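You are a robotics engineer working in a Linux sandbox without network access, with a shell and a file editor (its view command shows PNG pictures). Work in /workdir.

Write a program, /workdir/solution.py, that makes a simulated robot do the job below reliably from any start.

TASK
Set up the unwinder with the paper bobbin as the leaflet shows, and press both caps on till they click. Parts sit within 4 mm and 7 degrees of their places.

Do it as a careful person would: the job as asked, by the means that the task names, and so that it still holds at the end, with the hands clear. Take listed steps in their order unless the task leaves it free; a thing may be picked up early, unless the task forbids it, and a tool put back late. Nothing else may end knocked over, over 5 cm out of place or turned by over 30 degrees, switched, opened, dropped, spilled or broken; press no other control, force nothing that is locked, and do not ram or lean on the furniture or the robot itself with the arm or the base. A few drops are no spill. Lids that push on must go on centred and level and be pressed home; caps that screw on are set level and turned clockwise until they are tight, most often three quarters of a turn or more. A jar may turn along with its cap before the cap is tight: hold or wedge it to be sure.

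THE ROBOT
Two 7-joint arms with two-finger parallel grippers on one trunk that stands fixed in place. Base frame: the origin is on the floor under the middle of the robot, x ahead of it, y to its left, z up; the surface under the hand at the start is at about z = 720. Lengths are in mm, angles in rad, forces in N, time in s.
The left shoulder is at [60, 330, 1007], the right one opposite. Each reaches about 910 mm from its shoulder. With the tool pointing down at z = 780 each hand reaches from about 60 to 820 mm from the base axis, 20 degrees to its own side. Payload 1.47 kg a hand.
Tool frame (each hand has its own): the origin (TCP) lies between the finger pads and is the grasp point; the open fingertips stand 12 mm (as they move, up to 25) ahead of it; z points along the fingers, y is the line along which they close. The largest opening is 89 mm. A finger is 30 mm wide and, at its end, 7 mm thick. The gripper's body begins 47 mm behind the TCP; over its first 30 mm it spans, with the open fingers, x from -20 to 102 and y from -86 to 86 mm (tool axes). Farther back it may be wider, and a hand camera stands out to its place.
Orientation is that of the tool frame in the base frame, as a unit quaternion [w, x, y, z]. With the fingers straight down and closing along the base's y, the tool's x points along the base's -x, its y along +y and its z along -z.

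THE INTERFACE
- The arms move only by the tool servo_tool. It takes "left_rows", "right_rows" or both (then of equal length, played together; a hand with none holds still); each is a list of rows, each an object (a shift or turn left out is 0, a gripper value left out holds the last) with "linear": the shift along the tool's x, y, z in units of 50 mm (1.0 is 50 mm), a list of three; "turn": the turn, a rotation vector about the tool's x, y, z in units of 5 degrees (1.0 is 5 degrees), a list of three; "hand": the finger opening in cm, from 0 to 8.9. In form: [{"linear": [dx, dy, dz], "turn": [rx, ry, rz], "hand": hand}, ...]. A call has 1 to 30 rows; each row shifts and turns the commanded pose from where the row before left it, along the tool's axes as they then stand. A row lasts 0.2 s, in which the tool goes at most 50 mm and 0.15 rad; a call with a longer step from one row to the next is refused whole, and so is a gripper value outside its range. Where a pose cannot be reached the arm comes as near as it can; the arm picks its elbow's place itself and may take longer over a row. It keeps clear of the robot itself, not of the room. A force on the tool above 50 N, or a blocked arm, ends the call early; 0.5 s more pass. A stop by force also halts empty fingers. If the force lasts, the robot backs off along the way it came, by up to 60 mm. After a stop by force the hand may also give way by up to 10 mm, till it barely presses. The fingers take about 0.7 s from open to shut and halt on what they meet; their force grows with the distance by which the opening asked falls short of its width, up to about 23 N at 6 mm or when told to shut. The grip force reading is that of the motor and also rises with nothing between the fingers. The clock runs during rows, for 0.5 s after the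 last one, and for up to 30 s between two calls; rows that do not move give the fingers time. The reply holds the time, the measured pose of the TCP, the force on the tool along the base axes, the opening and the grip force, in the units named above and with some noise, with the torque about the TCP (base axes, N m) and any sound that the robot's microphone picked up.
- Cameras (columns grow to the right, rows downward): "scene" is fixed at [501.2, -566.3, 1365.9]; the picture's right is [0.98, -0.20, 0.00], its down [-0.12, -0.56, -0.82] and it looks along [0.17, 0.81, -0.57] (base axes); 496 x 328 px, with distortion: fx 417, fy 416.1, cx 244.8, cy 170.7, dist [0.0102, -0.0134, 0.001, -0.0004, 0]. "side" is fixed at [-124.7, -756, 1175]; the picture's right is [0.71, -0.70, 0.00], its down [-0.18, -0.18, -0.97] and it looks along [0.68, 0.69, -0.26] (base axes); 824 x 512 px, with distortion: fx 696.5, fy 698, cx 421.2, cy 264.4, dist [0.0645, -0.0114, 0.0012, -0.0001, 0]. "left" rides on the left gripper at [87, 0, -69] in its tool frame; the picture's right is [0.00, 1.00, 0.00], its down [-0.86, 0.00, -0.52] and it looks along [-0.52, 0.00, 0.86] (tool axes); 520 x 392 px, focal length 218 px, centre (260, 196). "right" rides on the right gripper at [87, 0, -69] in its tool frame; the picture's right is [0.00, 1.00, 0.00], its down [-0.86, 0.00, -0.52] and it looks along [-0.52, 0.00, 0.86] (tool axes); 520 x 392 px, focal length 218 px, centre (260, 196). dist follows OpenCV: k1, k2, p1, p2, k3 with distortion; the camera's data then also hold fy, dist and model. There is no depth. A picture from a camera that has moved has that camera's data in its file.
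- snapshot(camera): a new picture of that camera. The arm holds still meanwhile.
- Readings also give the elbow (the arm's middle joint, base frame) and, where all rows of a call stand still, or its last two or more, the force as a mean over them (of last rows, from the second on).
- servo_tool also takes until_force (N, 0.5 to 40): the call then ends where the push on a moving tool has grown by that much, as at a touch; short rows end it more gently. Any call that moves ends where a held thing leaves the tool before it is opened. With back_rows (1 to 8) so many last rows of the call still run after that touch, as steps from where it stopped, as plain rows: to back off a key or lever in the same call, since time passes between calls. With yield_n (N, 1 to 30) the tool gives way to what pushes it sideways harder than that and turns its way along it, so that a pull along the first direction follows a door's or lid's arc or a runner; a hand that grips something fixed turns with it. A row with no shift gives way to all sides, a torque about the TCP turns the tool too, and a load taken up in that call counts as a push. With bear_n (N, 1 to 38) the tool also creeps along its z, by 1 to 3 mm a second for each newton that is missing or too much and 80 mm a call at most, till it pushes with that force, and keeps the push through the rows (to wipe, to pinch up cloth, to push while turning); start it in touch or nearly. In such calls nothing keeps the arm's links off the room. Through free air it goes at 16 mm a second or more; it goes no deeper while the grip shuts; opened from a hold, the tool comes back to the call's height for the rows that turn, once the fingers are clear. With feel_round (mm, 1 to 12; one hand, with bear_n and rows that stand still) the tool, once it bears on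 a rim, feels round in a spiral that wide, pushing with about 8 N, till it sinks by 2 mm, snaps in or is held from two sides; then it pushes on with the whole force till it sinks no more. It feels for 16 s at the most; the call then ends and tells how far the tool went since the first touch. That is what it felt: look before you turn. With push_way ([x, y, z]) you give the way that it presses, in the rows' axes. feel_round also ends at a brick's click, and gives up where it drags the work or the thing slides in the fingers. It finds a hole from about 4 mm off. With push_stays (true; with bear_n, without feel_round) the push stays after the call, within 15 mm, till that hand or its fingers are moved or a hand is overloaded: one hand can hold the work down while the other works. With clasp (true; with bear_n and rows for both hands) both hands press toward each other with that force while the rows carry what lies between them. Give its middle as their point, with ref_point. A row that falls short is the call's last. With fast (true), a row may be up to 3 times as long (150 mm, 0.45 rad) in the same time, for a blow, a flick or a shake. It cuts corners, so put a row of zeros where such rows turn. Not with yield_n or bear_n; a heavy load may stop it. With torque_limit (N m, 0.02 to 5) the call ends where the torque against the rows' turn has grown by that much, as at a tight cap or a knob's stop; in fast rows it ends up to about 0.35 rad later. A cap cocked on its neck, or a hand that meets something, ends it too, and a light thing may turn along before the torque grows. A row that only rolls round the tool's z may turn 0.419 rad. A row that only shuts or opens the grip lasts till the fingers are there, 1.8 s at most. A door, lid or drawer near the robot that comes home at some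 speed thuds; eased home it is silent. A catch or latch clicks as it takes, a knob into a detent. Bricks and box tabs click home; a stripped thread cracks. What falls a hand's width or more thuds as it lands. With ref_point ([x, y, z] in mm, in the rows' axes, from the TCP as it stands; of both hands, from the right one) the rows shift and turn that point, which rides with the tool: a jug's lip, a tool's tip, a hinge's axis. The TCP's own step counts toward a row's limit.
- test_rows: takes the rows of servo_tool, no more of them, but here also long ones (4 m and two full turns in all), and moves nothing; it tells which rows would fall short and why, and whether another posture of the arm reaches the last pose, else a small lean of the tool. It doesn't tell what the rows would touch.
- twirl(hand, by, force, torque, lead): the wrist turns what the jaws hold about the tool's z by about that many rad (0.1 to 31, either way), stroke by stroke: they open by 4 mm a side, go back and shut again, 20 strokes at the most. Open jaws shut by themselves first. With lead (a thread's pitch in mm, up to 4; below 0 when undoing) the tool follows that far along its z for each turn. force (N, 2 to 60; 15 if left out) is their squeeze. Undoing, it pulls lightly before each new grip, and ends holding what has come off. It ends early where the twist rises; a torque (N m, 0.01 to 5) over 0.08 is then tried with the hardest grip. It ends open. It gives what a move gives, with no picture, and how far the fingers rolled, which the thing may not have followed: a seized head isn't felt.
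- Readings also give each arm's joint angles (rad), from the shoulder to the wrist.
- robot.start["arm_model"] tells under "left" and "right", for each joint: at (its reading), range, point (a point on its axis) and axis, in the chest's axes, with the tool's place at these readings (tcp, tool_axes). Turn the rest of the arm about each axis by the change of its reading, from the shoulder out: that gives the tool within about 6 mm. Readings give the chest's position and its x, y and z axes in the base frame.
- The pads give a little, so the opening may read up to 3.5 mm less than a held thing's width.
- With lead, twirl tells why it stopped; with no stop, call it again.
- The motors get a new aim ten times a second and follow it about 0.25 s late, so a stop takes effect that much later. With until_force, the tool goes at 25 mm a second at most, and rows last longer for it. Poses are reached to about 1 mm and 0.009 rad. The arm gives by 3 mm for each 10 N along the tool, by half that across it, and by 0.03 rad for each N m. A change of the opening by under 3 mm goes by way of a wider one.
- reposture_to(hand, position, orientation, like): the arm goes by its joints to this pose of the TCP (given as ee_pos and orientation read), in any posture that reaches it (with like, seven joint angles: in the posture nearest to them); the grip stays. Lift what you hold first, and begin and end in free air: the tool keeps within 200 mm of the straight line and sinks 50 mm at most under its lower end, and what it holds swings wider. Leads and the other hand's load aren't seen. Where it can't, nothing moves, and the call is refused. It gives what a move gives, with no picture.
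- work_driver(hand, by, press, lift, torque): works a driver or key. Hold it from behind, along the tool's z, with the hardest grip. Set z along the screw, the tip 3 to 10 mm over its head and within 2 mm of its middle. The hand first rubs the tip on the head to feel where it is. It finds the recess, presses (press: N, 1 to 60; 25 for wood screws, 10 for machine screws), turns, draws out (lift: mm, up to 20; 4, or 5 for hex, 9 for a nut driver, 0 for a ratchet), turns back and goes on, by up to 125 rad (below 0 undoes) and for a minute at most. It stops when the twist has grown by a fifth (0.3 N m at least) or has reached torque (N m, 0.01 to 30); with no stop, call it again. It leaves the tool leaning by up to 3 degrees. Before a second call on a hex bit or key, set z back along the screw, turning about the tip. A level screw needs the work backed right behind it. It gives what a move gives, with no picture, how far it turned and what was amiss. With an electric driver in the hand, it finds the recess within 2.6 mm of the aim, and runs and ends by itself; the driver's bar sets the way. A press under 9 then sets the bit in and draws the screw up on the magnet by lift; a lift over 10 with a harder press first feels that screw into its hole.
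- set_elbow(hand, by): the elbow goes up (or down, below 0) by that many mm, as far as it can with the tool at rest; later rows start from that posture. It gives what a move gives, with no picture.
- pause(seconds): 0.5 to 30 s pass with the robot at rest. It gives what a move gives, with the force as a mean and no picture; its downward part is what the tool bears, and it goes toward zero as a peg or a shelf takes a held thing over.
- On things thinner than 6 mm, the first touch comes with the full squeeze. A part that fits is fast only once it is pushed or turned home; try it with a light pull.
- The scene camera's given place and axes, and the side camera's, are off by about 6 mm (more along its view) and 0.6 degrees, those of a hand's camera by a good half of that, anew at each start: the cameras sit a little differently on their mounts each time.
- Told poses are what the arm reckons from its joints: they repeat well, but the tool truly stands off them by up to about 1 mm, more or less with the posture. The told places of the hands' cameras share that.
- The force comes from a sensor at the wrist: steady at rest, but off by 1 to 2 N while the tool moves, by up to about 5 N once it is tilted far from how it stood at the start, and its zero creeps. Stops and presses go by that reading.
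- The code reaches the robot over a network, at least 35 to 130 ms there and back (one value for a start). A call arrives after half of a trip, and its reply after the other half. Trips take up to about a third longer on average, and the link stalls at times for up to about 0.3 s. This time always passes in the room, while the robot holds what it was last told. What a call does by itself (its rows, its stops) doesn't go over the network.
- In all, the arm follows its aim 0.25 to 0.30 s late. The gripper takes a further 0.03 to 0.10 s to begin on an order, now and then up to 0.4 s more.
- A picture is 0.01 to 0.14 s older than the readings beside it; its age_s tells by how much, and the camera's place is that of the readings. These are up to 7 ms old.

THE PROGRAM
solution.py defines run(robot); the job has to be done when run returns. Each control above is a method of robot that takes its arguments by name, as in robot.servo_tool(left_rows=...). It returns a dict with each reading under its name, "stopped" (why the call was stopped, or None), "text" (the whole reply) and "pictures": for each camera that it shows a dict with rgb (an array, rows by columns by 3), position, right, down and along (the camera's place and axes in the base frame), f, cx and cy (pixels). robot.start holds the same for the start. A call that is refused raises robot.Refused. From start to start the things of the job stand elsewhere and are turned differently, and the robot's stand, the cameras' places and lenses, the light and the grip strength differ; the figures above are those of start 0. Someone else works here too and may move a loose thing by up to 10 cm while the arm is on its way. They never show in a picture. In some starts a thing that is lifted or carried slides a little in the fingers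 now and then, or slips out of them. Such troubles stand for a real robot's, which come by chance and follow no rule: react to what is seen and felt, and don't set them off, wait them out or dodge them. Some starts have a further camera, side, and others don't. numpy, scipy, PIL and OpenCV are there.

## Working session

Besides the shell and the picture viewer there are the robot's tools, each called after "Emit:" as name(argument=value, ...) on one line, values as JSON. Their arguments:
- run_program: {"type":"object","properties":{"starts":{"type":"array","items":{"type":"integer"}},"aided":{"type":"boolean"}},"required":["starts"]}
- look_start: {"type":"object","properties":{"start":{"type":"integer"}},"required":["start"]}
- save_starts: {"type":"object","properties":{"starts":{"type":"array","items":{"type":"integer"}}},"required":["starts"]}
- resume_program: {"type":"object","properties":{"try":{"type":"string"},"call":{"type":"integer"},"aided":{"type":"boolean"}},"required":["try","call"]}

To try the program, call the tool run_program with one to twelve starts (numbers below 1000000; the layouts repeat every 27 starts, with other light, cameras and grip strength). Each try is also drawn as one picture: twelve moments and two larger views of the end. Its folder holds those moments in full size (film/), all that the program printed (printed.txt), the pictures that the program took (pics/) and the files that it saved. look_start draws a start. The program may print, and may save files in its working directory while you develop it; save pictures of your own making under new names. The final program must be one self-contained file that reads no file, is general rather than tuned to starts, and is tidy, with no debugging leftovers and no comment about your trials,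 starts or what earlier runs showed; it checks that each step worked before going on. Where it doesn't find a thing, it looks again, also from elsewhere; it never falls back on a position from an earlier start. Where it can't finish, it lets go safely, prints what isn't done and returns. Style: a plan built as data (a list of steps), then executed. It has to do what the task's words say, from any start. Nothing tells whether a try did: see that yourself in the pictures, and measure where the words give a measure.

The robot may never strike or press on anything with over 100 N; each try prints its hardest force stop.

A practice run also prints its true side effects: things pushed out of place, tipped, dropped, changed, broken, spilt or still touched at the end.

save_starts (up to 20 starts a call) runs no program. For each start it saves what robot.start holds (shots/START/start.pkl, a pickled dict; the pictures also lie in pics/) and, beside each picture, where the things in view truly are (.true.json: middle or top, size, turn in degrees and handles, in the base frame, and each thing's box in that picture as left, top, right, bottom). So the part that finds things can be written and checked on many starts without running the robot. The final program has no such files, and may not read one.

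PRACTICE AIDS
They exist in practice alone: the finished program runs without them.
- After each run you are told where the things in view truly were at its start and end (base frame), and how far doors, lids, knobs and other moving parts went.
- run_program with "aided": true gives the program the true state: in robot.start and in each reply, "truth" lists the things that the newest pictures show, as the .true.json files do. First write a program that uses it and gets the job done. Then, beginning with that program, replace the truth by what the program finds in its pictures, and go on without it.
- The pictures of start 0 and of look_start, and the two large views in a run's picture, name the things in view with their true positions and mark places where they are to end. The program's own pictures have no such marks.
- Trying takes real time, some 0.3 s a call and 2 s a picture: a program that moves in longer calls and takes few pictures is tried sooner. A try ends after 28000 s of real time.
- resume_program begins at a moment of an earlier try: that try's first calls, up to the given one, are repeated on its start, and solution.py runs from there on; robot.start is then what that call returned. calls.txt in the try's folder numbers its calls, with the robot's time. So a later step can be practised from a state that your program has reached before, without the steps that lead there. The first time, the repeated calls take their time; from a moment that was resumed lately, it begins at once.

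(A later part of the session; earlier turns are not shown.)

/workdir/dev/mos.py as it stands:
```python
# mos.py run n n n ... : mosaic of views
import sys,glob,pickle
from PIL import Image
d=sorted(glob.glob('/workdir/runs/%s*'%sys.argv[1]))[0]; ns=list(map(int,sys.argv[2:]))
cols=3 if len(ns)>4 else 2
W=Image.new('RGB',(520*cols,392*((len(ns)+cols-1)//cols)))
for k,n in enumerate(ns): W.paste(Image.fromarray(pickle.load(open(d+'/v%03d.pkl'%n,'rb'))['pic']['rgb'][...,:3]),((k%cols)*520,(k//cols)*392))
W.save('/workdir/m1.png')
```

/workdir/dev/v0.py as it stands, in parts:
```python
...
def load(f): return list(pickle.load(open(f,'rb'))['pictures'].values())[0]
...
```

Emit:
run_program(starts=[120,121,122,123,124,125,126,127,128,129], aided=true)

```text
start 120: the program ran to its end; ended at 971 s after 553 calls; force stops 0; side effects: none; picture: runs/024_start120/film.png
truly, at the start (base frame, mm): brake disc middle [693.0, 317.0, 752.0], turned 146.0 degrees; side flange middle [791.0, 292.0, 787.0], turned 146.0 degrees; wooden hub middle [619.0, -176.0, 746.0], turned -126.0 degrees; paper bobbin middle [747.0, -199.0, 777.0], turned -126.0 degrees; side flange middle [751.0, 235.0, 787.0], turned 146.0 degrees; guide roller middle [647.0, 348.0, 740.0], turned 146.0 degrees; axle cap middle [662.0, -264.0, 742.0], turned 73.0 degrees; pin cap middle [598.0, -254.0, 738.0], turned -55.0 degrees; brown mailer left front ear middle [566.0, -747.0, 721.0], turned to -0.0 degrees (shut 90.0, open 0.0); brown mailer left inner wall middle [645.0, -678.0, 721.0], turned to 0.0 degrees (shut 90.0, open 0.0); brown mailer left wall top middle [645.0, -708.0, 721.0], turned to 0.0 degrees (shut 90.0, open 0.0); brown mailer left outer wall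 middle [645.0, -739.0, 721.0], turned to -0.0 degrees (shut 90.0, open 0.0); orange packet middle [655.0, -550.0, 728.0], turned -6.0 degrees; brown mailer front wall middle [565.0, -850.0, 721.0], turned to 0.0 degrees (shut 90.0, open 0.0)
truly, at the end (base frame, mm): brake disc middle [705.0, 51.0, 825.0], turned 180.0 degrees; side flange middle [705.0, -12.0, 824.0], turned 180.0 degrees; wooden hub middle [705.0, 15.0, 824.0], turned 0.0 degrees; paper bobbin middle [705.0, 16.0, 823.0], turned 180.0 degrees; side flange middle [705.0, 42.0, 824.0], turned 0.0 degrees; guide roller middle [613.0, 15.0, 782.0], turned -180.0 degrees; axle cap middle [705.0, -28.0, 825.0], turned 0.0 degrees; pin cap middle [613.0, -25.0, 782.0], turned 0.0 degrees
truly, parts that move: brown mailer left front ear turns from 90 (shut) to 0 (open) degrees: -0 at the start, -0 to -0 on the way, -0 at the end; brown mailer left inner wall turns from 90 (shut) to 0 (open) degrees: 0 at the start, 0 to 0 on the way, 0 at the end; brown mailer left wall top turns from 90 (shut) to 0 (open) degrees: 0 at the start, 0 to 0 on the way, 0 at the end; brown mailer left outer wall turns from 90 (shut) to 0 (open) degrees: -0 at the start, -0 to -0 on the way, -0 at the end; brown mailer front wall turns from 90 (shut) to 0 (open) degrees: 0 at the start, 0 to 0 on the way, 0 at the end; brown mailer left back ear turns from 90 (shut) to 0 (open) degrees: 0 at the start, 0 to 0 on the way, 0 at the end
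wooden hub: dropped on purpose
paper bobbin: dropped on purpose
guide roller: dropped on purpose
pin cap: dropped on purpose

start 121: the program ran to its end; ended at 315 s after 172 calls; force stops 0; side effects: none; picture: runs/024_start121/film.png
truly, at the start (base frame, mm): brake disc middle [657.0, 276.0, 752.0], turned -175.0 degrees; side flange middle [749.0, 319.0, 787.0], turned -175.0 degrees; wooden hub middle [646.0, -143.0, 746.0], turned -131.0 degrees; paper bobbin middle [772.0, -176.0, 777.0], turned -131.0 degrees; side flange middle [755.0, 250.0, 787.0], turned -175.0 degrees; guide roller middle [603.0, 271.0, 740.0], turned -175.0 degrees; axle cap middle [682.0, -234.0, 742.0], turned 69.0 degrees; pin cap middle [619.0, -219.0, 738.0], turned -59.0 degrees; bobbin cradle middle [712.0, -193.0, 730.0], turned -102.0 degrees
truly, at the end (base frame, mm): brake disc middle [705.0, 101.0, 824.0], turned 0.0 degrees; side flange middle [749.0, 319.0, 787.0], turned -102.0 degrees; wooden hub middle [902.0, -2.0, 738.0], turned -3.0 degrees; paper bobbin middle [772.0, -175.0, 778.0], turned -21.0 degrees; side flange middle [705.0, 91.0, 825.0], turned 0.0 degrees; guide roller middle [603.0, 271.0, 740.0], turned -100.0 degrees; axle cap middle [682.0, -234.0, 743.0], turned 52.0 degrees; pin cap middle [619.0, -219.0, 739.0], turned -66.0 degrees
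truly, parts that move: brown mailer left inner wall turns from 90 (shut) to 0 (open) degrees: 0 at the start, 0 to 0 on the way, 0 at the end
wooden hub: dropped on purpose
wooden hub: it is not between the fingers
Stopped: the wooden hub lies where no hand can take it. Not put on: wooden hub, paper bobbin, side flange, axle cap, guide roller, pin cap.

start 122: the program ran to its end; ended at 643 s after 339 calls; force stops 0; side effects: none; picture: runs/024_start122/film.png
truly, at the start (base frame, mm): brake disc middle [661.0, 474.0, 752.0], turned 180.0 degrees; side flange middle [756.0, 508.0, 787.0], turned 180.0 degrees; wooden hub middle [591.0, -30.0, 746.0], turned -116.0 degrees; paper bobbin middle [721.0, -29.0, 777.0], turned -116.0 degrees; side flange middle [756.0, 438.0, 787.0], turned 180.0 degrees; guide roller middle [606.0, 474.0, 740.0], turned 180.0 degrees; axle cap middle [650.0, -109.0, 742.0], turned 84.0 degrees; pin cap middle [585.0, -111.0, 738.0], turned -44.0 degrees; bobbin cradle middle [667.0, -62.0, 730.0], turned -87.0 degrees
truly, at the end (base frame, mm): brake disc middle [705.0, 251.0, 825.0], turned 0.0 degrees; side flange middle [705.0, 188.0, 824.0], turned 180.0 degrees; wooden hub middle [705.0, 215.0, 824.0], turned 0.0 degrees; paper bobbin middle [705.0, 216.0, 824.0], turned 0.0 degrees; side flange middle [705.0, 242.0, 824.0], turned 180.0 degrees; guide roller middle [606.0, 474.0, 740.0], turned -105.0 degrees; axle cap middle [950.0, -168.0, 735.0], turned -52.0 degrees; pin cap middle [585.0, -111.0, 738.0], turned -41.0 degrees; orange packet middle [655.0, -350.0, 728.0], turned -6.0 degrees; brown mailer left front ear middle [566.0, -547.0, 721.0], turned to -0.0 degrees (shut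 90.0, open 0.0); brown mailer left inner wall middle [645.0, -478.0, 721.0], turned to 0.0 degrees (shut 90.0, open 0.0)
truly, parts that move: brown mailer left front ear turns from 90 (shut) to 0 (open) degrees: -0 at the start, -0 to -0 on the way, -0 at the end; brown mailer left inner wall turns from 90 (shut) to 0 (open) degrees: 0 at the start, 0 to 0 on the way, 0 at the end; brown mailer left wall top turns from 90 (shut) to 0 (open) degrees: 0 at the start, 0 to 0 on the way, 0 at the end; brown mailer left outer wall turns from 90 (shut) to 0 (open) degrees: -0 at the start, -0 to -0 on the way, -0 at the end; brown mailer left back ear turns from 90 (shut) to 0 (open) degrees: 0 at the start, 0 to 0 on the way, 0 at the end; brown mailer left lid wing turns from 90 (shut) to 0 (open) degrees: 0 at the start, 0 to 0 on the way, 0 at the end; brown mailer back wall turns from 90 (shut) to 0 (open) degrees: -0 at the start, -0 to -0 on the way, -0 at the end
side flange: dropped on purpose
axle cap: it slipped out of the fingers
Stopped: the axle cap was not found. Not put on: axle cap, guide roller, pin cap.

start 123: the program ran to its end; ended at 856 s after 481 calls; force stops 0; side effects: none; picture: runs/024_start123/film.png
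truly, at the start (base frame, mm): brake disc middle [622.0, 373.0, 752.0], turned 180.0 degrees; side flange middle [717.0, 408.0, 787.0], turned 180.0 degrees; wooden hub middle [590.0, -213.0, 746.0], turned -97.0 degrees; paper bobbin middle [713.0, -170.0, 777.0], turned -97.0 degrees; side flange middle [717.0, 338.0, 787.0], turned 180.0 degrees; guide roller middle [567.0, 374.0, 740.0], turned 180.0 degrees; axle cap middle [671.0, -269.0, 742.0], turned 103.0 degrees; pin cap middle [610.0, -291.0, 738.0], turned -26.0 degrees; bobbin cradle middle [673.0, -218.0, 730.0], turned -68.0 degrees; flange rack middle [667.0, 373.0, 739.0], turned -90.0 degrees
truly, at the end (base frame, mm): brake disc middle [705.0, 101.0, 825.0], turned 0.0 degrees; side flange middle [705.0, 38.0, 824.0], turned -2.0 degrees; wooden hub middle [705.0, 65.0, 825.0], turned 0.0 degrees; paper bobbin middle [705.0, 66.0, 823.0], turned 0.0 degrees; side flange middle [705.0, 92.0, 825.0], turned -15.0 degrees; guide roller middle [613.0, 65.0, 782.0], turned 180.0 degrees; axle cap middle [705.0, 22.0, 825.0], turned 0.0 degrees; pin cap middle [613.0, 25.0, 782.0], turned 0.0 degrees; flange rack middle [667.0, 373.0, 739.0], turned -90.0 degrees; bobbin cradle middle [673.0, -218.0, 730.0], turned -68.0 degrees
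truly, parts that move: brown mailer left inner wall turns from 90 (shut) to 0 (open) degrees: 0 at the start, 0 to 0 on the way, 0 at the end; brown mailer left wall top turns from 90 (shut) to 0 (open) degrees: 0 at the start, 0 to 0 on the way, 0 at the end; brown mailer left outer wall turns from 90 (shut) to 0 (open) degrees: -0 at the start, -0 to -0 on the way, -0 at the end; brown mailer left front ear turns from 90 (shut) to 0 (open) degrees: -0 at the start, -0 to -0 on the way, -0 at the end; brown mailer left back ear turns from 90 (shut) to 0 (open) degrees: 0 at the start, 0 to 0 on the way, 0 at the end
side flange: dropped on purpose
axle cap: dropped on purpose
guide roller: dropped on purpose
pin cap: it is not between the fingers

start 124: the program ran to its end; ended at 508 s after 297 calls; force stops 0; side effects: unw tip on the floor; picture: runs/024_start124/film.png
truly, at the start (base frame, mm): brake disc middle [679.0, 304.0, 752.0], turned 156.0 degrees; side flange middle [780.0, 297.0, 787.0], turned 156.0 degrees; wooden hub middle [650.0, -82.0, 746.0], turned -138.0 degrees; paper bobbin middle [771.0, -130.0, 777.0], turned -138.0 degrees; side flange middle [751.0, 233.0, 787.0], turned 156.0 degrees; guide roller middle [629.0, 326.0, 740.0], turned 156.0 degrees; axle cap middle [675.0, -176.0, 742.0], turned 62.0 degrees; pin cap middle [614.0, -154.0, 738.0], turned -67.0 degrees; flange rack middle [720.0, 285.0, 739.0], turned -114.0 degrees
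truly, at the end (base frame, mm): brake disc middle [705.0, 51.0, 824.0], turned 0.0 degrees; side flange middle [705.0, -12.0, 825.0], turned 180.0 degrees; wooden hub middle [705.0, 15.0, 824.0], turned 0.0 degrees; paper bobbin middle [705.0, 16.0, 823.0], turned 0.0 degrees; side flange middle [705.0, 42.0, 825.0], turned 0.0 degrees; guide roller middle [613.0, 15.0, 782.0], turned 0.0 degrees; axle cap middle [705.0, -28.0, 825.0], turned 0.0 degrees; pin cap middle [143.0, -35.0, 11.0], turned 2.0 degrees
truly, parts that move: brown mailer left inner wall turns from 90 (shut) to 0 (open) degrees: 0 at the start, 0 to 0 on the way, 0 at the end; brown mailer left wall top turns from 90 (shut) to 0 (open) degrees: 0 at the start, 0 to 0 on the way, 0 at the end; brown mailer left outer wall turns from 90 (shut) to 0 (open) degrees: -0 at the start, -0 to -0 on the way, -0 at the end; brown mailer left front ear turns from 90 (shut) to 0 (open) degrees: -0 at the start, -0 to -0 on the way, -0 at the end; brown mailer left back ear turns from 90 (shut) to 0 (open) degrees: 0 at the start, 0 to 0 on the way, 0 at the end
pin cap: dropped on purpose
Stopped: the pin cap was not found. Not put on: pin cap.

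start 125: the program ran to its end; ended at 805 s after 443 calls; force stops 0; side effects: none; picture: runs/024_start125/film.png
truly, at the start (base frame, mm): brake disc middle [715.0, 367.0, 752.0], turned 156.0 degrees; side flange middle [816.0, 361.0, 787.0], turned 156.0 degrees; wooden hub middle [594.0, -117.0, 746.0], turned -88.0 degrees; paper bobbin middle [709.0, -56.0, 777.0], turned -88.0 degrees; side flange middle [788.0, 297.0, 787.0], turned 156.0 degrees; guide roller middle [665.0, 389.0, 740.0], turned 156.0 degrees; axle cap middle [683.0, -160.0, 742.0], turned 111.0 degrees; pin cap middle [626.0, -191.0, 738.0], turned -17.0 degrees; bobbin cradle middle [677.0, -110.0, 730.0], turned -60.0 degrees
truly, at the end (base frame, mm): brake disc middle [705.0, 151.0, 825.0], turned 0.0 degrees; side flange middle [705.0, 88.0, 825.0], turned 0.0 degrees; wooden hub middle [705.0, 115.0, 824.0], turned 0.0 degrees; paper bobbin middle [705.0, 116.0, 824.0], turned -180.0 degrees; side flange middle [705.0, 142.0, 824.0], turned 180.0 degrees; guide roller middle [613.0, 115.0, 782.0], turned 0.0 degrees; axle cap middle [705.0, 72.0, 825.0], turned 180.0 degrees; pin cap middle [613.0, 75.0, 782.0], turned 0.0 degrees; orange packet middle [655.0, -450.0, 728.0], turned -6.0 degrees
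truly, parts that move: brown mailer left inner wall turns from 90 (shut) to 0 (open) degrees: 0 at the start, 0 to 0 on the way, 0 at the end; brown mailer left wall top turns from 90 (shut) to 0 (open) degrees: 0 at the start, 0 to 0 on the way, 0 at the end; brown mailer left outer wall turns from 90 (shut) to 0 (open) degrees: -0 at the start, -0 to -0 on the way, -0 at the end; brown mailer left back ear turns from 90 (shut) to 0 (open) degrees: 0 at the start, 0 to 0 on the way, 0 at the end; brown mailer left front ear turns from 90 (shut) to 0 (open) degrees: -0 at the start, -0 to -0 on the way, -0 at the end
side flange: dropped on purpose
axle cap: dropped on purpose
axle cap: the right arm did not get where it was sent

start 126: the program ran to its end; ended at 915 s after 507 calls; force stops 1, the hardest at 50 N; side effects: none; picture: runs/024_start126/film.png
truly, at the start (base frame, mm): brake disc middle [627.0, 246.0, 752.0], turned -175.0 degrees; side flange middle [719.0, 290.0, 787.0], turned -175.0 degrees; wooden hub middle [611.0, -190.0, 746.0], turned -113.0 degrees; paper bobbin middle [741.0, -183.0, 777.0], turned -113.0 degrees; side flange middle [725.0, 220.0, 787.0], turned -175.0 degrees; guide roller middle [573.0, 241.0, 740.0], turned -175.0 degrees; axle cap middle [673.0, -265.0, 742.0], turned 87.0 degrees; pin cap middle [608.0, -270.0, 738.0], turned -42.0 degrees; brown mailer left front ear middle [566.0, -697.0, 721.0], turned to -0.0 degrees (shut 90.0, open 0.0); brown mailer front wall middle [565.0, -800.0, 721.0], turned to 0.0 degrees (shut 90.0, open 0.0); brown mailer left wall top middle [645.0, -658.0, 721.0], turned to 0.0 degrees (shut 90.0, open 0.0); brown mailer left outer wall middle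 [645.0, -689.0, 721.0], turned to -0.0 degrees (shut 90.0, open 0.0); brown mailer left inner wall middle [645.0, -628.0, 721.0], turned to 0.0 degrees (shut 90.0, open 0.0); brown mailer middle [645.0, -800.0, 721.0], turned -90.0 degrees; orange packet middle [655.0, -500.0, 728.0], turned -6.0 degrees; brown mailer right front ear middle [566.0, -903.0, 721.0], turned to -0.0 degrees (shut 90.0, open 0.0)
truly, at the end (base frame, mm): brake disc middle [705.0, 101.0, 824.0], turned 0.0 degrees; side flange middle [705.0, 38.0, 824.0], turned 0.0 degrees; wooden hub middle [705.0, 65.0, 824.0], turned 0.0 degrees; paper bobbin middle [705.0, 66.0, 824.0], turned -180.0 degrees; side flange middle [705.0, 92.0, 825.0], turned 0.0 degrees; guide roller middle [613.0, 65.0, 782.0], turned 0.0 degrees; axle cap middle [705.0, 22.0, 825.0], turned 180.0 degrees; pin cap middle [613.0, 25.0, 782.0], turned 0.0 degrees; flange rack middle [672.0, 251.0, 739.0], turned -85.0 degrees
truly, parts that move: brown mailer left front ear turns from 90 (shut) to 0 (open) degrees: -0 at the start, -0 to -0 on the way, -0 at the end; brown mailer front wall turns from 90 (shut) to 0 (open) degrees: 0 at the start, 0 to 0 on the way, 0 at the end; brown mailer left wall top turns from 90 (shut) to 0 (open) degrees: 0 at the start, 0 to 0 on the way, 0 at the end; brown mailer left outer wall turns from 90 (shut) to 0 (open) degrees: -0 at the start, -0 to -0 on the way, -0 at the end; brown mailer left inner wall turns from 90 (shut) to 0 (open) degrees: 0 at the start, 0 to 0 on the way, 0 at the end; brown mailer right front ear turns from 90 (shut) to 0 (open) degrees: -0 at the start, -0 to -0 on the way, -0 at the end; brown mailer left back ear turns from 90 (shut) to 0 (open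) degrees: 0 at the start, 0 to 0 on the way, 0 at the end
wooden hub: dropped on purpose
wooden hub: the right arm did not get where it was sent
axle cap: dropped on purpose

start 127: the program ran to its end; ended at 927 s after 488 calls; force stops 0; side effects: none; picture: runs/024_start127/film.png
truly, at the start (base frame, mm): brake disc middle [697.0, 461.0, 752.0], turned -179.0 degrees; side flange middle [791.0, 498.0, 787.0], turned -179.0 degrees; wooden hub middle [614.0, 54.0, 746.0], turned -143.0 degrees; paper bobbin middle [730.0, -5.0, 777.0], turned -143.0 degrees; side flange middle [792.0, 428.0, 787.0], turned -179.0 degrees; guide roller middle [642.0, 460.0, 740.0], turned -179.0 degrees; axle cap middle [630.0, -43.0, 742.0], turned 56.0 degrees; pin cap middle [571.0, -14.0, 738.0], turned -72.0 degrees; flange rack middle [742.0, 462.0, 739.0], turned -89.0 degrees
truly, at the end (base frame, mm): brake disc middle [705.0, 201.0, 824.0], turned 180.0 degrees; side flange middle [705.0, 138.0, 825.0], turned 0.0 degrees; wooden hub middle [705.0, 165.0, 824.0], turned 0.0 degrees; paper bobbin middle [705.0, 166.0, 823.0], turned 0.0 degrees; side flange middle [705.0, 192.0, 825.0], turned 0.0 degrees; guide roller middle [613.0, 165.0, 782.0], turned 0.0 degrees; axle cap middle [705.0, 122.0, 825.0], turned 0.0 degrees; pin cap middle [613.0, 125.0, 782.0], turned 0.0 degrees; orange packet middle [655.0, -400.0, 728.0], turned -6.0 degrees
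truly, parts that move: brown mailer left inner wall turns from 90 (shut) to 0 (open) degrees: 0 at the start, 0 to 0 on the way, 0 at the end; brown mailer left outer wall turns from 90 (shut) to 0 (open) degrees: -0 at the start, -0 to -0 on the way, -0 at the end; brown mailer left back ear turns from 90 (shut) to 0 (open) degrees: 0 at the start, 0 to 0 on the way, 0 at the end; brown mailer left front ear turns from 90 (shut) to 0 (open) degrees: -0 at the start, -0 to -0 on the way, -0 at the end; brown mailer left lid wing turns from 90 (shut) to 0 (open) degrees: 0 at the start, 0 to 0 on the way, 0 at the end
brake disc: dropped on purpose
axle cap: it is not between the fingers
axle cap: dropped on purpose
axle cap: the fingers met something on their way to it

start 128: the program ran to its end; ended at 477 s after 274 calls; force stops 0; side effects: none; picture: runs/024_start128/film.png
truly, at the start (base frame, mm): brake disc middle [615.0, 432.0, 752.0], turned -178.0 degrees; side flange middle [708.0, 470.0, 787.0], turned -178.0 degrees; wooden hub middle [616.0, 39.0, 746.0], turned -140.0 degrees; paper bobbin middle [735.0, -13.0, 777.0], turned -140.0 degrees; side flange middle [711.0, 401.0, 787.0], turned -178.0 degrees; guide roller middle [560.0, 430.0, 740.0], turned -178.0 degrees; axle cap middle [637.0, -57.0, 742.0], turned 60.0 degrees; pin cap middle [577.0, -32.0, 738.0], turned -68.0 degrees; flange rack middle [660.0, 434.0, 739.0], turned -88.0 degrees; bobbin cradle middle [673.0, -21.0, 730.0], turned -111.0 degrees
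truly, at the end (base frame, mm): brake disc middle [705.0, 201.0, 824.0], turned 0.0 degrees; side flange middle [705.0, 138.0, 825.0], turned 0.0 degrees; wooden hub middle [705.0, 165.0, 824.0], turned 0.0 degrees; paper bobbin middle [705.0, 166.0, 823.0], turned 0.0 degrees; side flange middle [705.0, 192.0, 825.0], turned 0.0 degrees; guide roller middle [560.0, 430.0, 740.0], turned -178.0 degrees; axle cap middle [838.0, 133.0, 729.0], turned 83.0 degrees; pin cap middle [574.0, -34.0, 739.0], turned 160.0 degrees; orange packet middle [655.0, -400.0, 728.0], turned -6.0 degrees; flange rack middle [660.0, 434.0, 739.0], turned -88.0 degrees
truly, parts that move: brown mailer left inner wall turns from 90 (shut) to 0 (open) degrees: 0 at the start, 0 to 0 on the way, 0 at the end; brown mailer left wall top turns from 90 (shut) to 0 (open) degrees: 0 at the start, 0 to 0 on the way, 0 at the end
axle cap: dropped on purpose
axle cap: the left arm did not get where it was sent
Stopped: the axle cap lies where no hand can take it. Not put on: axle cap, guide roller, pin cap.

start 129: the program ran to its end; ended at 160 s after 113 calls; force stops 0; side effects: none; picture: runs/024_start129/film.png
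truly, at the start (base frame, mm): brake disc middle [609.0, 328.0, 752.0], turned 178.0 degrees; side flange middle [705.0, 360.0, 787.0], turned 178.0 degrees; wooden hub middle [687.0, -113.0, 746.0], turned -141.0 degrees; paper bobbin middle [805.0, -167.0, 777.0], turned -141.0 degrees; side flange middle [703.0, 290.0, 787.0], turned 178.0 degrees; guide roller middle [554.0, 330.0, 740.0], turned 178.0 degrees; axle cap middle [707.0, -209.0, 742.0], turned 59.0 degrees; pin cap middle [647.0, -183.0, 738.0], turned -69.0 degrees; flange rack middle [654.0, 326.0, 739.0], turned -92.0 degrees
truly, at the end (base frame, mm): brake disc middle [609.0, 328.0, 752.0], turned 178.0 degrees; side flange middle [705.0, 360.0, 787.0], turned 178.0 degrees; wooden hub middle [687.0, -113.0, 746.0], turned -141.0 degrees; paper bobbin middle [805.0, -167.0, 777.0], turned -141.0 degrees; side flange middle [703.0, 290.0, 787.0], turned 178.0 degrees; guide roller middle [554.0, 330.0, 740.0], turned 178.0 degrees; axle cap middle [707.0, -209.0, 742.0], turned 59.0 degrees; pin cap middle [647.0, -183.0, 738.0], turned -69.0 degrees; flange rack middle [654.0, 326.0, 739.0], turned -92.0 degrees
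  return _methods._mean(a, axis=axis, dtype=dtype,
  ret = um.true_divide(
solution.py:451: RuntimeWarning: Mean of empty slice.
  outward = flat[i, 0] - flat.mean((0, 1))
Stopped: the stand was not found. Not put on: brake disc, side flange, wooden hub, paper bobbin, side flange, axle cap, guide roller, pin cap.
```

```bash
cd /workdir; W=150 dev/lg 024_start129; grep view runs/024_start129/log.txt | tr '\n' ' '; python3 dev/mos.py 024_start129 1 2 3 6 7 8
```

```text
  22.7 stand left [705.6  56.4 720.8   0. ] [ 3.7  0.4 -1.2] 0.91
  41.3 stand right [nan nan nan nan] [nan nan nan] 0.0
  54.4 stand right [nan nan nan nan] [nan nan nan] 0.0
  73.5 stand left [705.6  56.4 720.6   0.1] [ 3.5  0.4 -1.2] 0.9
  90.3 stand right [nan nan nan nan] [nan nan nan] 0.0
 103.3 stand right [nan nan nan nan] [nan nan nan] 0.0
 124.2 stand left [705.3  56.2 720.6   0.1] [ 3.6  0.2 -1.1] 0.9
 140.8 stand right [nan nan nan nan] [nan nan nan] 0.0
 153.6 stand right [nan nan nan nan] [nan nan nan] 0.0
 153.6 GIVE UP the stand was not found
  10.6    view 1   15.5    view 2   17.7    view 3   20.3    view 4   22.7    view 5   34.0    view 6   36.2    view 7   38.8    view 8   41.3    view 9   47.3    view 10   49.5    view 11   52.0    view 12   54.4    view 13   63.5    view 14   66.5    view 15   68.6    view 16   71.2    view 17   73.5    view 18   83.2    view 19   85.4    view 20   88.0    view 21   90.3    view 22   96.2    view 23   98.4    view 24  101.0    view 25  103.3    view 26  112.1    view 27  117.1    view 28  119.2    view 29  121.8    view 30  124.2    view 31  133.7    view 32  135.9    view 33  138.4    view 34  140.8    view 35  146.5    view 36  148.7    view 37  151.2    view 38  153.6    view 39 
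```

View /workdir/m1.png

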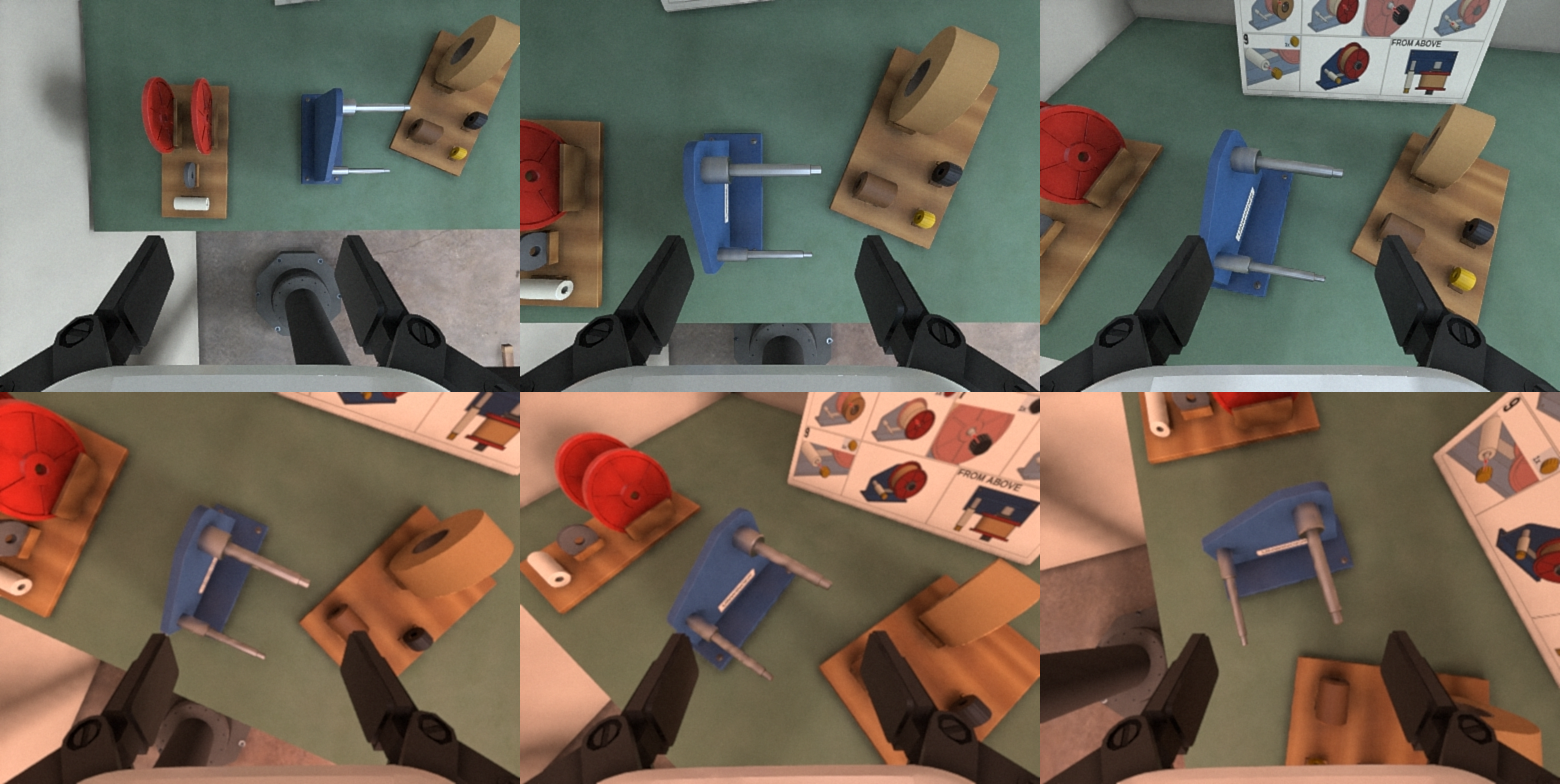

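Emit:
save_starts(starts=[1000,1001,1002,1003,1004,1005,1006,1007,1008,1009,1010,1011,1012,1013,1014,1015,1016,1017,1018,1019])

```text
shots/1000: start.pkl, pics/000_scene.true.json, pics/000_right.true.json, pics/000_left.true.json, pics/000_side.true.json
shots/1001: start.pkl, pics/000_scene.true.json, pics/000_right.true.json, pics/000_left.true.json, pics/000_side.true.json
shots/1002: start.pkl, pics/000_scene.true.json, pics/000_right.true.json, pics/000_left.true.json, pics/000_side.true.json
shots/1003: start.pkl, pics/000_scene.true.json, pics/000_right.true.json, pics/000_left.true.json, pics/000_side.true.json
shots/1004: start.pkl, pics/000_scene.true.json, pics/000_right.true.json, pics/000_left.true.json, pics/000_side.true.json
shots/1005: start.pkl, pics/000_scene.true.json, pics/000_right.true.json, pics/000_left.true.json, pics/000_side.true.json
shots/1006: start.pkl, pics/000_scene.true.json, pics/000_right.true.json, pics/000_left.true.json, pics/000_side.true.json
shots/1007: start.pkl, pics/000_scene.true.json, pics/000_right.true.json, pics/000_left.true.json, pics/000_side.true.json
shots/1008: start.pkl, pics/000_scene.true.json, pics/000_right.true.json, pics/000_left.true.json, pics/000_side.true.json
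shots/1009: start.pkl, pics/000_scene.true.json, pics/000_right.true.json, pics/000_left.true.json, pics/000_side.true.json
shots/1010: start.pkl, pics/000_scene.true.json, pics/000_right.true.json, pics/000_left.true.json, pics/000_side.true.json
shots/1011: start.pkl, pics/000_scene.true.json, pics/000_right.true.json, pics/000_left.true.json, pics/000_side.true.json
shots/1012: start.pkl, pics/000_scene.true.json, pics/000_right.true.json, pics/000_left.true.json, pics/000_side.true.json
shots/1013: start.pkl, pics/000_scene.true.json, pics/000_right.true.json, pics/000_left.true.json, pics/000_side.true.json
shots/1014: start.pkl, pics/000_scene.true.json, pics/000_right.true.json, pics/000_left.true.json, pics/000_side.true.json
shots/1015: start.pkl, pics/000_scene.true.json, pics/000_right.true.json, pics/000_left.true.json, pics/000_side.true.json
shots/1016: start.pkl, pics/000_scene.true.json, pics/000_right.true.json, pics/000_left.true.json, pics/000_side.true.json
shots/1017: start.pkl, pics/000_scene.true.json, pics/000_right.true.json, pics/000_left.true.json, pics/000_side.true.json
shots/1018: start.pkl, pics/000_scene.true.json, pics/000_right.true.json, pics/000_left.true.json, pics/000_side.true.json
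shots/1019: start.pkl, pics/000_scene.true.json, pics/000_right.true.json, pics/000_left.true.json, pics/000_side.true.json
```

```bash
cd /workdir && python3 - <<'E'
import glob,pickle,numpy as np
np.set_printoptions(precision=2,suppress=True,linewidth=170)
T=[];D=[]
for d in sorted(glob.glob('runs/01[5-8]*')+glob.glob('runs/020*')+glob.glob('runs/024*')):
    by={'left':[],'right':[]}
    for f in sorted(glob.glob(d+'/v*.pkl'))[:40]:
        p=pickle.load(open(f,'rb'))
        if p['tc'] is not None: by[p['side']].append(p['tc'])
    for s in by:
        a=np.array(by[s])
        if len(a): T.append(np.median(a,0)); D.append(a.max(0)-a.min(0))
T=np.array(T);D=np.array(D)
print(len(T)); print(np.nanpercentile(T,[0,2,10,50,90,98,100],axis=0).T); print(np.nanpercentile(D,[50,90,100],axis=0).T)
E
ls shots | wc -l
```

```text
128
[[-0.25 -0.24 -0.2  -0.15 -0.11 -0.1  -0.1 ]
 [-0.26 -0.24 -0.21 -0.16 -0.12 -0.09 -0.07]
 [ 4.68  4.72  4.83  4.99  5.12  5.14  5.28]]
[[0.02 0.02 0.05]
 [0.02 0.03 0.07]
 [0.32 0.47 0.62]]
60
```

```bash
cd /workdir && cat > dev/cams.py <<'E'
import glob,pickle,numpy as np,cv2,sys
from PIL import Image
np.set_printoptions(precision=2,suppress=True,linewidth=170)
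R=[]
for f in sorted(glob.glob('/workdir/shots/*/pics/000_*.png')+glob.glob('/workdir/runs/02[04]*/pics/000_*.png')+glob.glob('/workdir/runs/01[78]*/pics/000_*.png')):
    im=np.array(Image.open(f).convert('RGB')).astype(np.float32); l=np.log(cv2.GaussianBlur(im,(0,0),1)+6)
    r,b=l[...,0]-l[...,1],l[...,2]-l[...,1]; s=r+b; m=s<np.percentile(s,8)
    g=im[...,1]; noise=np.median(np.abs(g-cv2.medianBlur(g,3))[m].mean()); gr=np.hypot(*np.gradient(cv2.GaussianBlur(g,(0,0),0.5)))
    sharp=np.percentile(gr,99.5)/np.percentile(np.hypot(*np.gradient(cv2.GaussianBlur(g,(0,0),2))),99.5)
    R.append((f,np.median(r[m]),np.median(b[m]),np.median(l[...,1][m]),noise,sharp,(im.max(2)>253).mean()))
A=np.array([x[1:] for x in R]); print(len(R)); print(np.percentile(A,[0,1,5,50,95,99,100],axis=0).T)
pick=[]
for c,k in ((0,5),(1,3),(2,2),(3,2),(4,2),(5,1)):
    o=np.argsort(A[:,c]); pick+=list(o[-k:])+(list(o[:k]) if c in(0,1,2,4) else [])
pick=list(dict.fromkeys(pick))[:24]
W=Image.new('RGB',(260*6,196*4))
for k,i in enumerate(pick):
    print(k,R[i][0].split('/')[-3],R[i][0].split('_')[-1][:-4],A[i]); W.paste(Image.open(R[i][0]).convert('RGB').resize((260,196)),(k%6*260,k//6*196))
W.save('/workdir/m1.png')
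E
python3 dev/cams.py
```

```text
424
[[-0.29 -0.26 -0.23 -0.17 -0.11 -0.1   0.08]
 [-0.3  -0.27 -0.24 -0.18 -0.11 -0.08 -0.07]
 [ 4.2   4.34  4.54  4.89  5.1   5.23  5.55]
 [ 0.3   0.34  0.36  0.75  1.35  1.45  1.52]
 [ 1.66  1.74  1.83  2.32  2.81  2.95  3.05]
 [ 0.    0.    0.    0.01  0.08  0.17  0.76]]
0 018_start115 scene [-0.1  -0.24  4.87  0.69  2.36  0.  ]
1 13 left [-0.1  -0.24  4.65  1.04  1.91  0.1 ]
2 024_start122 side [-0.07 -0.23  4.95  1.44  2.86  0.05]
3 020_start209 side [-0.07 -0.25  4.84  0.68  2.13  0.03]
4 024_start129 right [ 0.08 -0.3   4.7   0.7   1.87  0.02]
5 018_start116 scene [-0.29 -0.1   4.82  0.75  2.93  0.  ]
6 024_start125 side [-0.29 -0.08  4.38  1.21  1.99  0.  ]
7 018_start116 right [-0.27 -0.08  4.91  0.53  2.59  0.  ]
8 39 scene [-0.26 -0.08  4.52  0.8   2.78  0.  ]
9 020_start202 side [-0.26 -0.14  4.8   0.46  2.21  0.  ]
10 39 right [-0.21 -0.08  4.99  0.64  2.53  0.03]
11 16 side [-0.23 -0.07  4.93  0.54  2.32  0.11]
12 12 right [-0.22 -0.07  5.05  0.67  2.31  0.04]
13 27 scene [-0.17 -0.29  4.59  1.22  2.74  0.  ]
14 017_start100 right [-0.11 -0.28  5.    0.48  1.95  0.09]
15 1013 scene [-0.13 -0.19  5.32  0.43  2.48  0.44]
16 024_start128 scene [-0.1  -0.17  5.55  1.14  2.44  0.76]
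17 14 scene [-0.14 -0.19  4.2   0.62  2.49  0.  ]
18 1003 scene [-0.17 -0.22  4.23  1.41  2.46  0.01]
19 1016 right [-0.21 -0.12  5.03  1.5   2.45  0.04]
20 0 right [-0.2  -0.16  5.31  1.52  2.68  0.14]
21 32 scene [-0.12 -0.21  4.91  1.29  2.99  0.03]
22 39 side [-0.18 -0.12  4.86  0.92  3.05  0.01]
23 1001 left [-0.11 -0.24  4.69  0.42  1.66  0.1 ]
```

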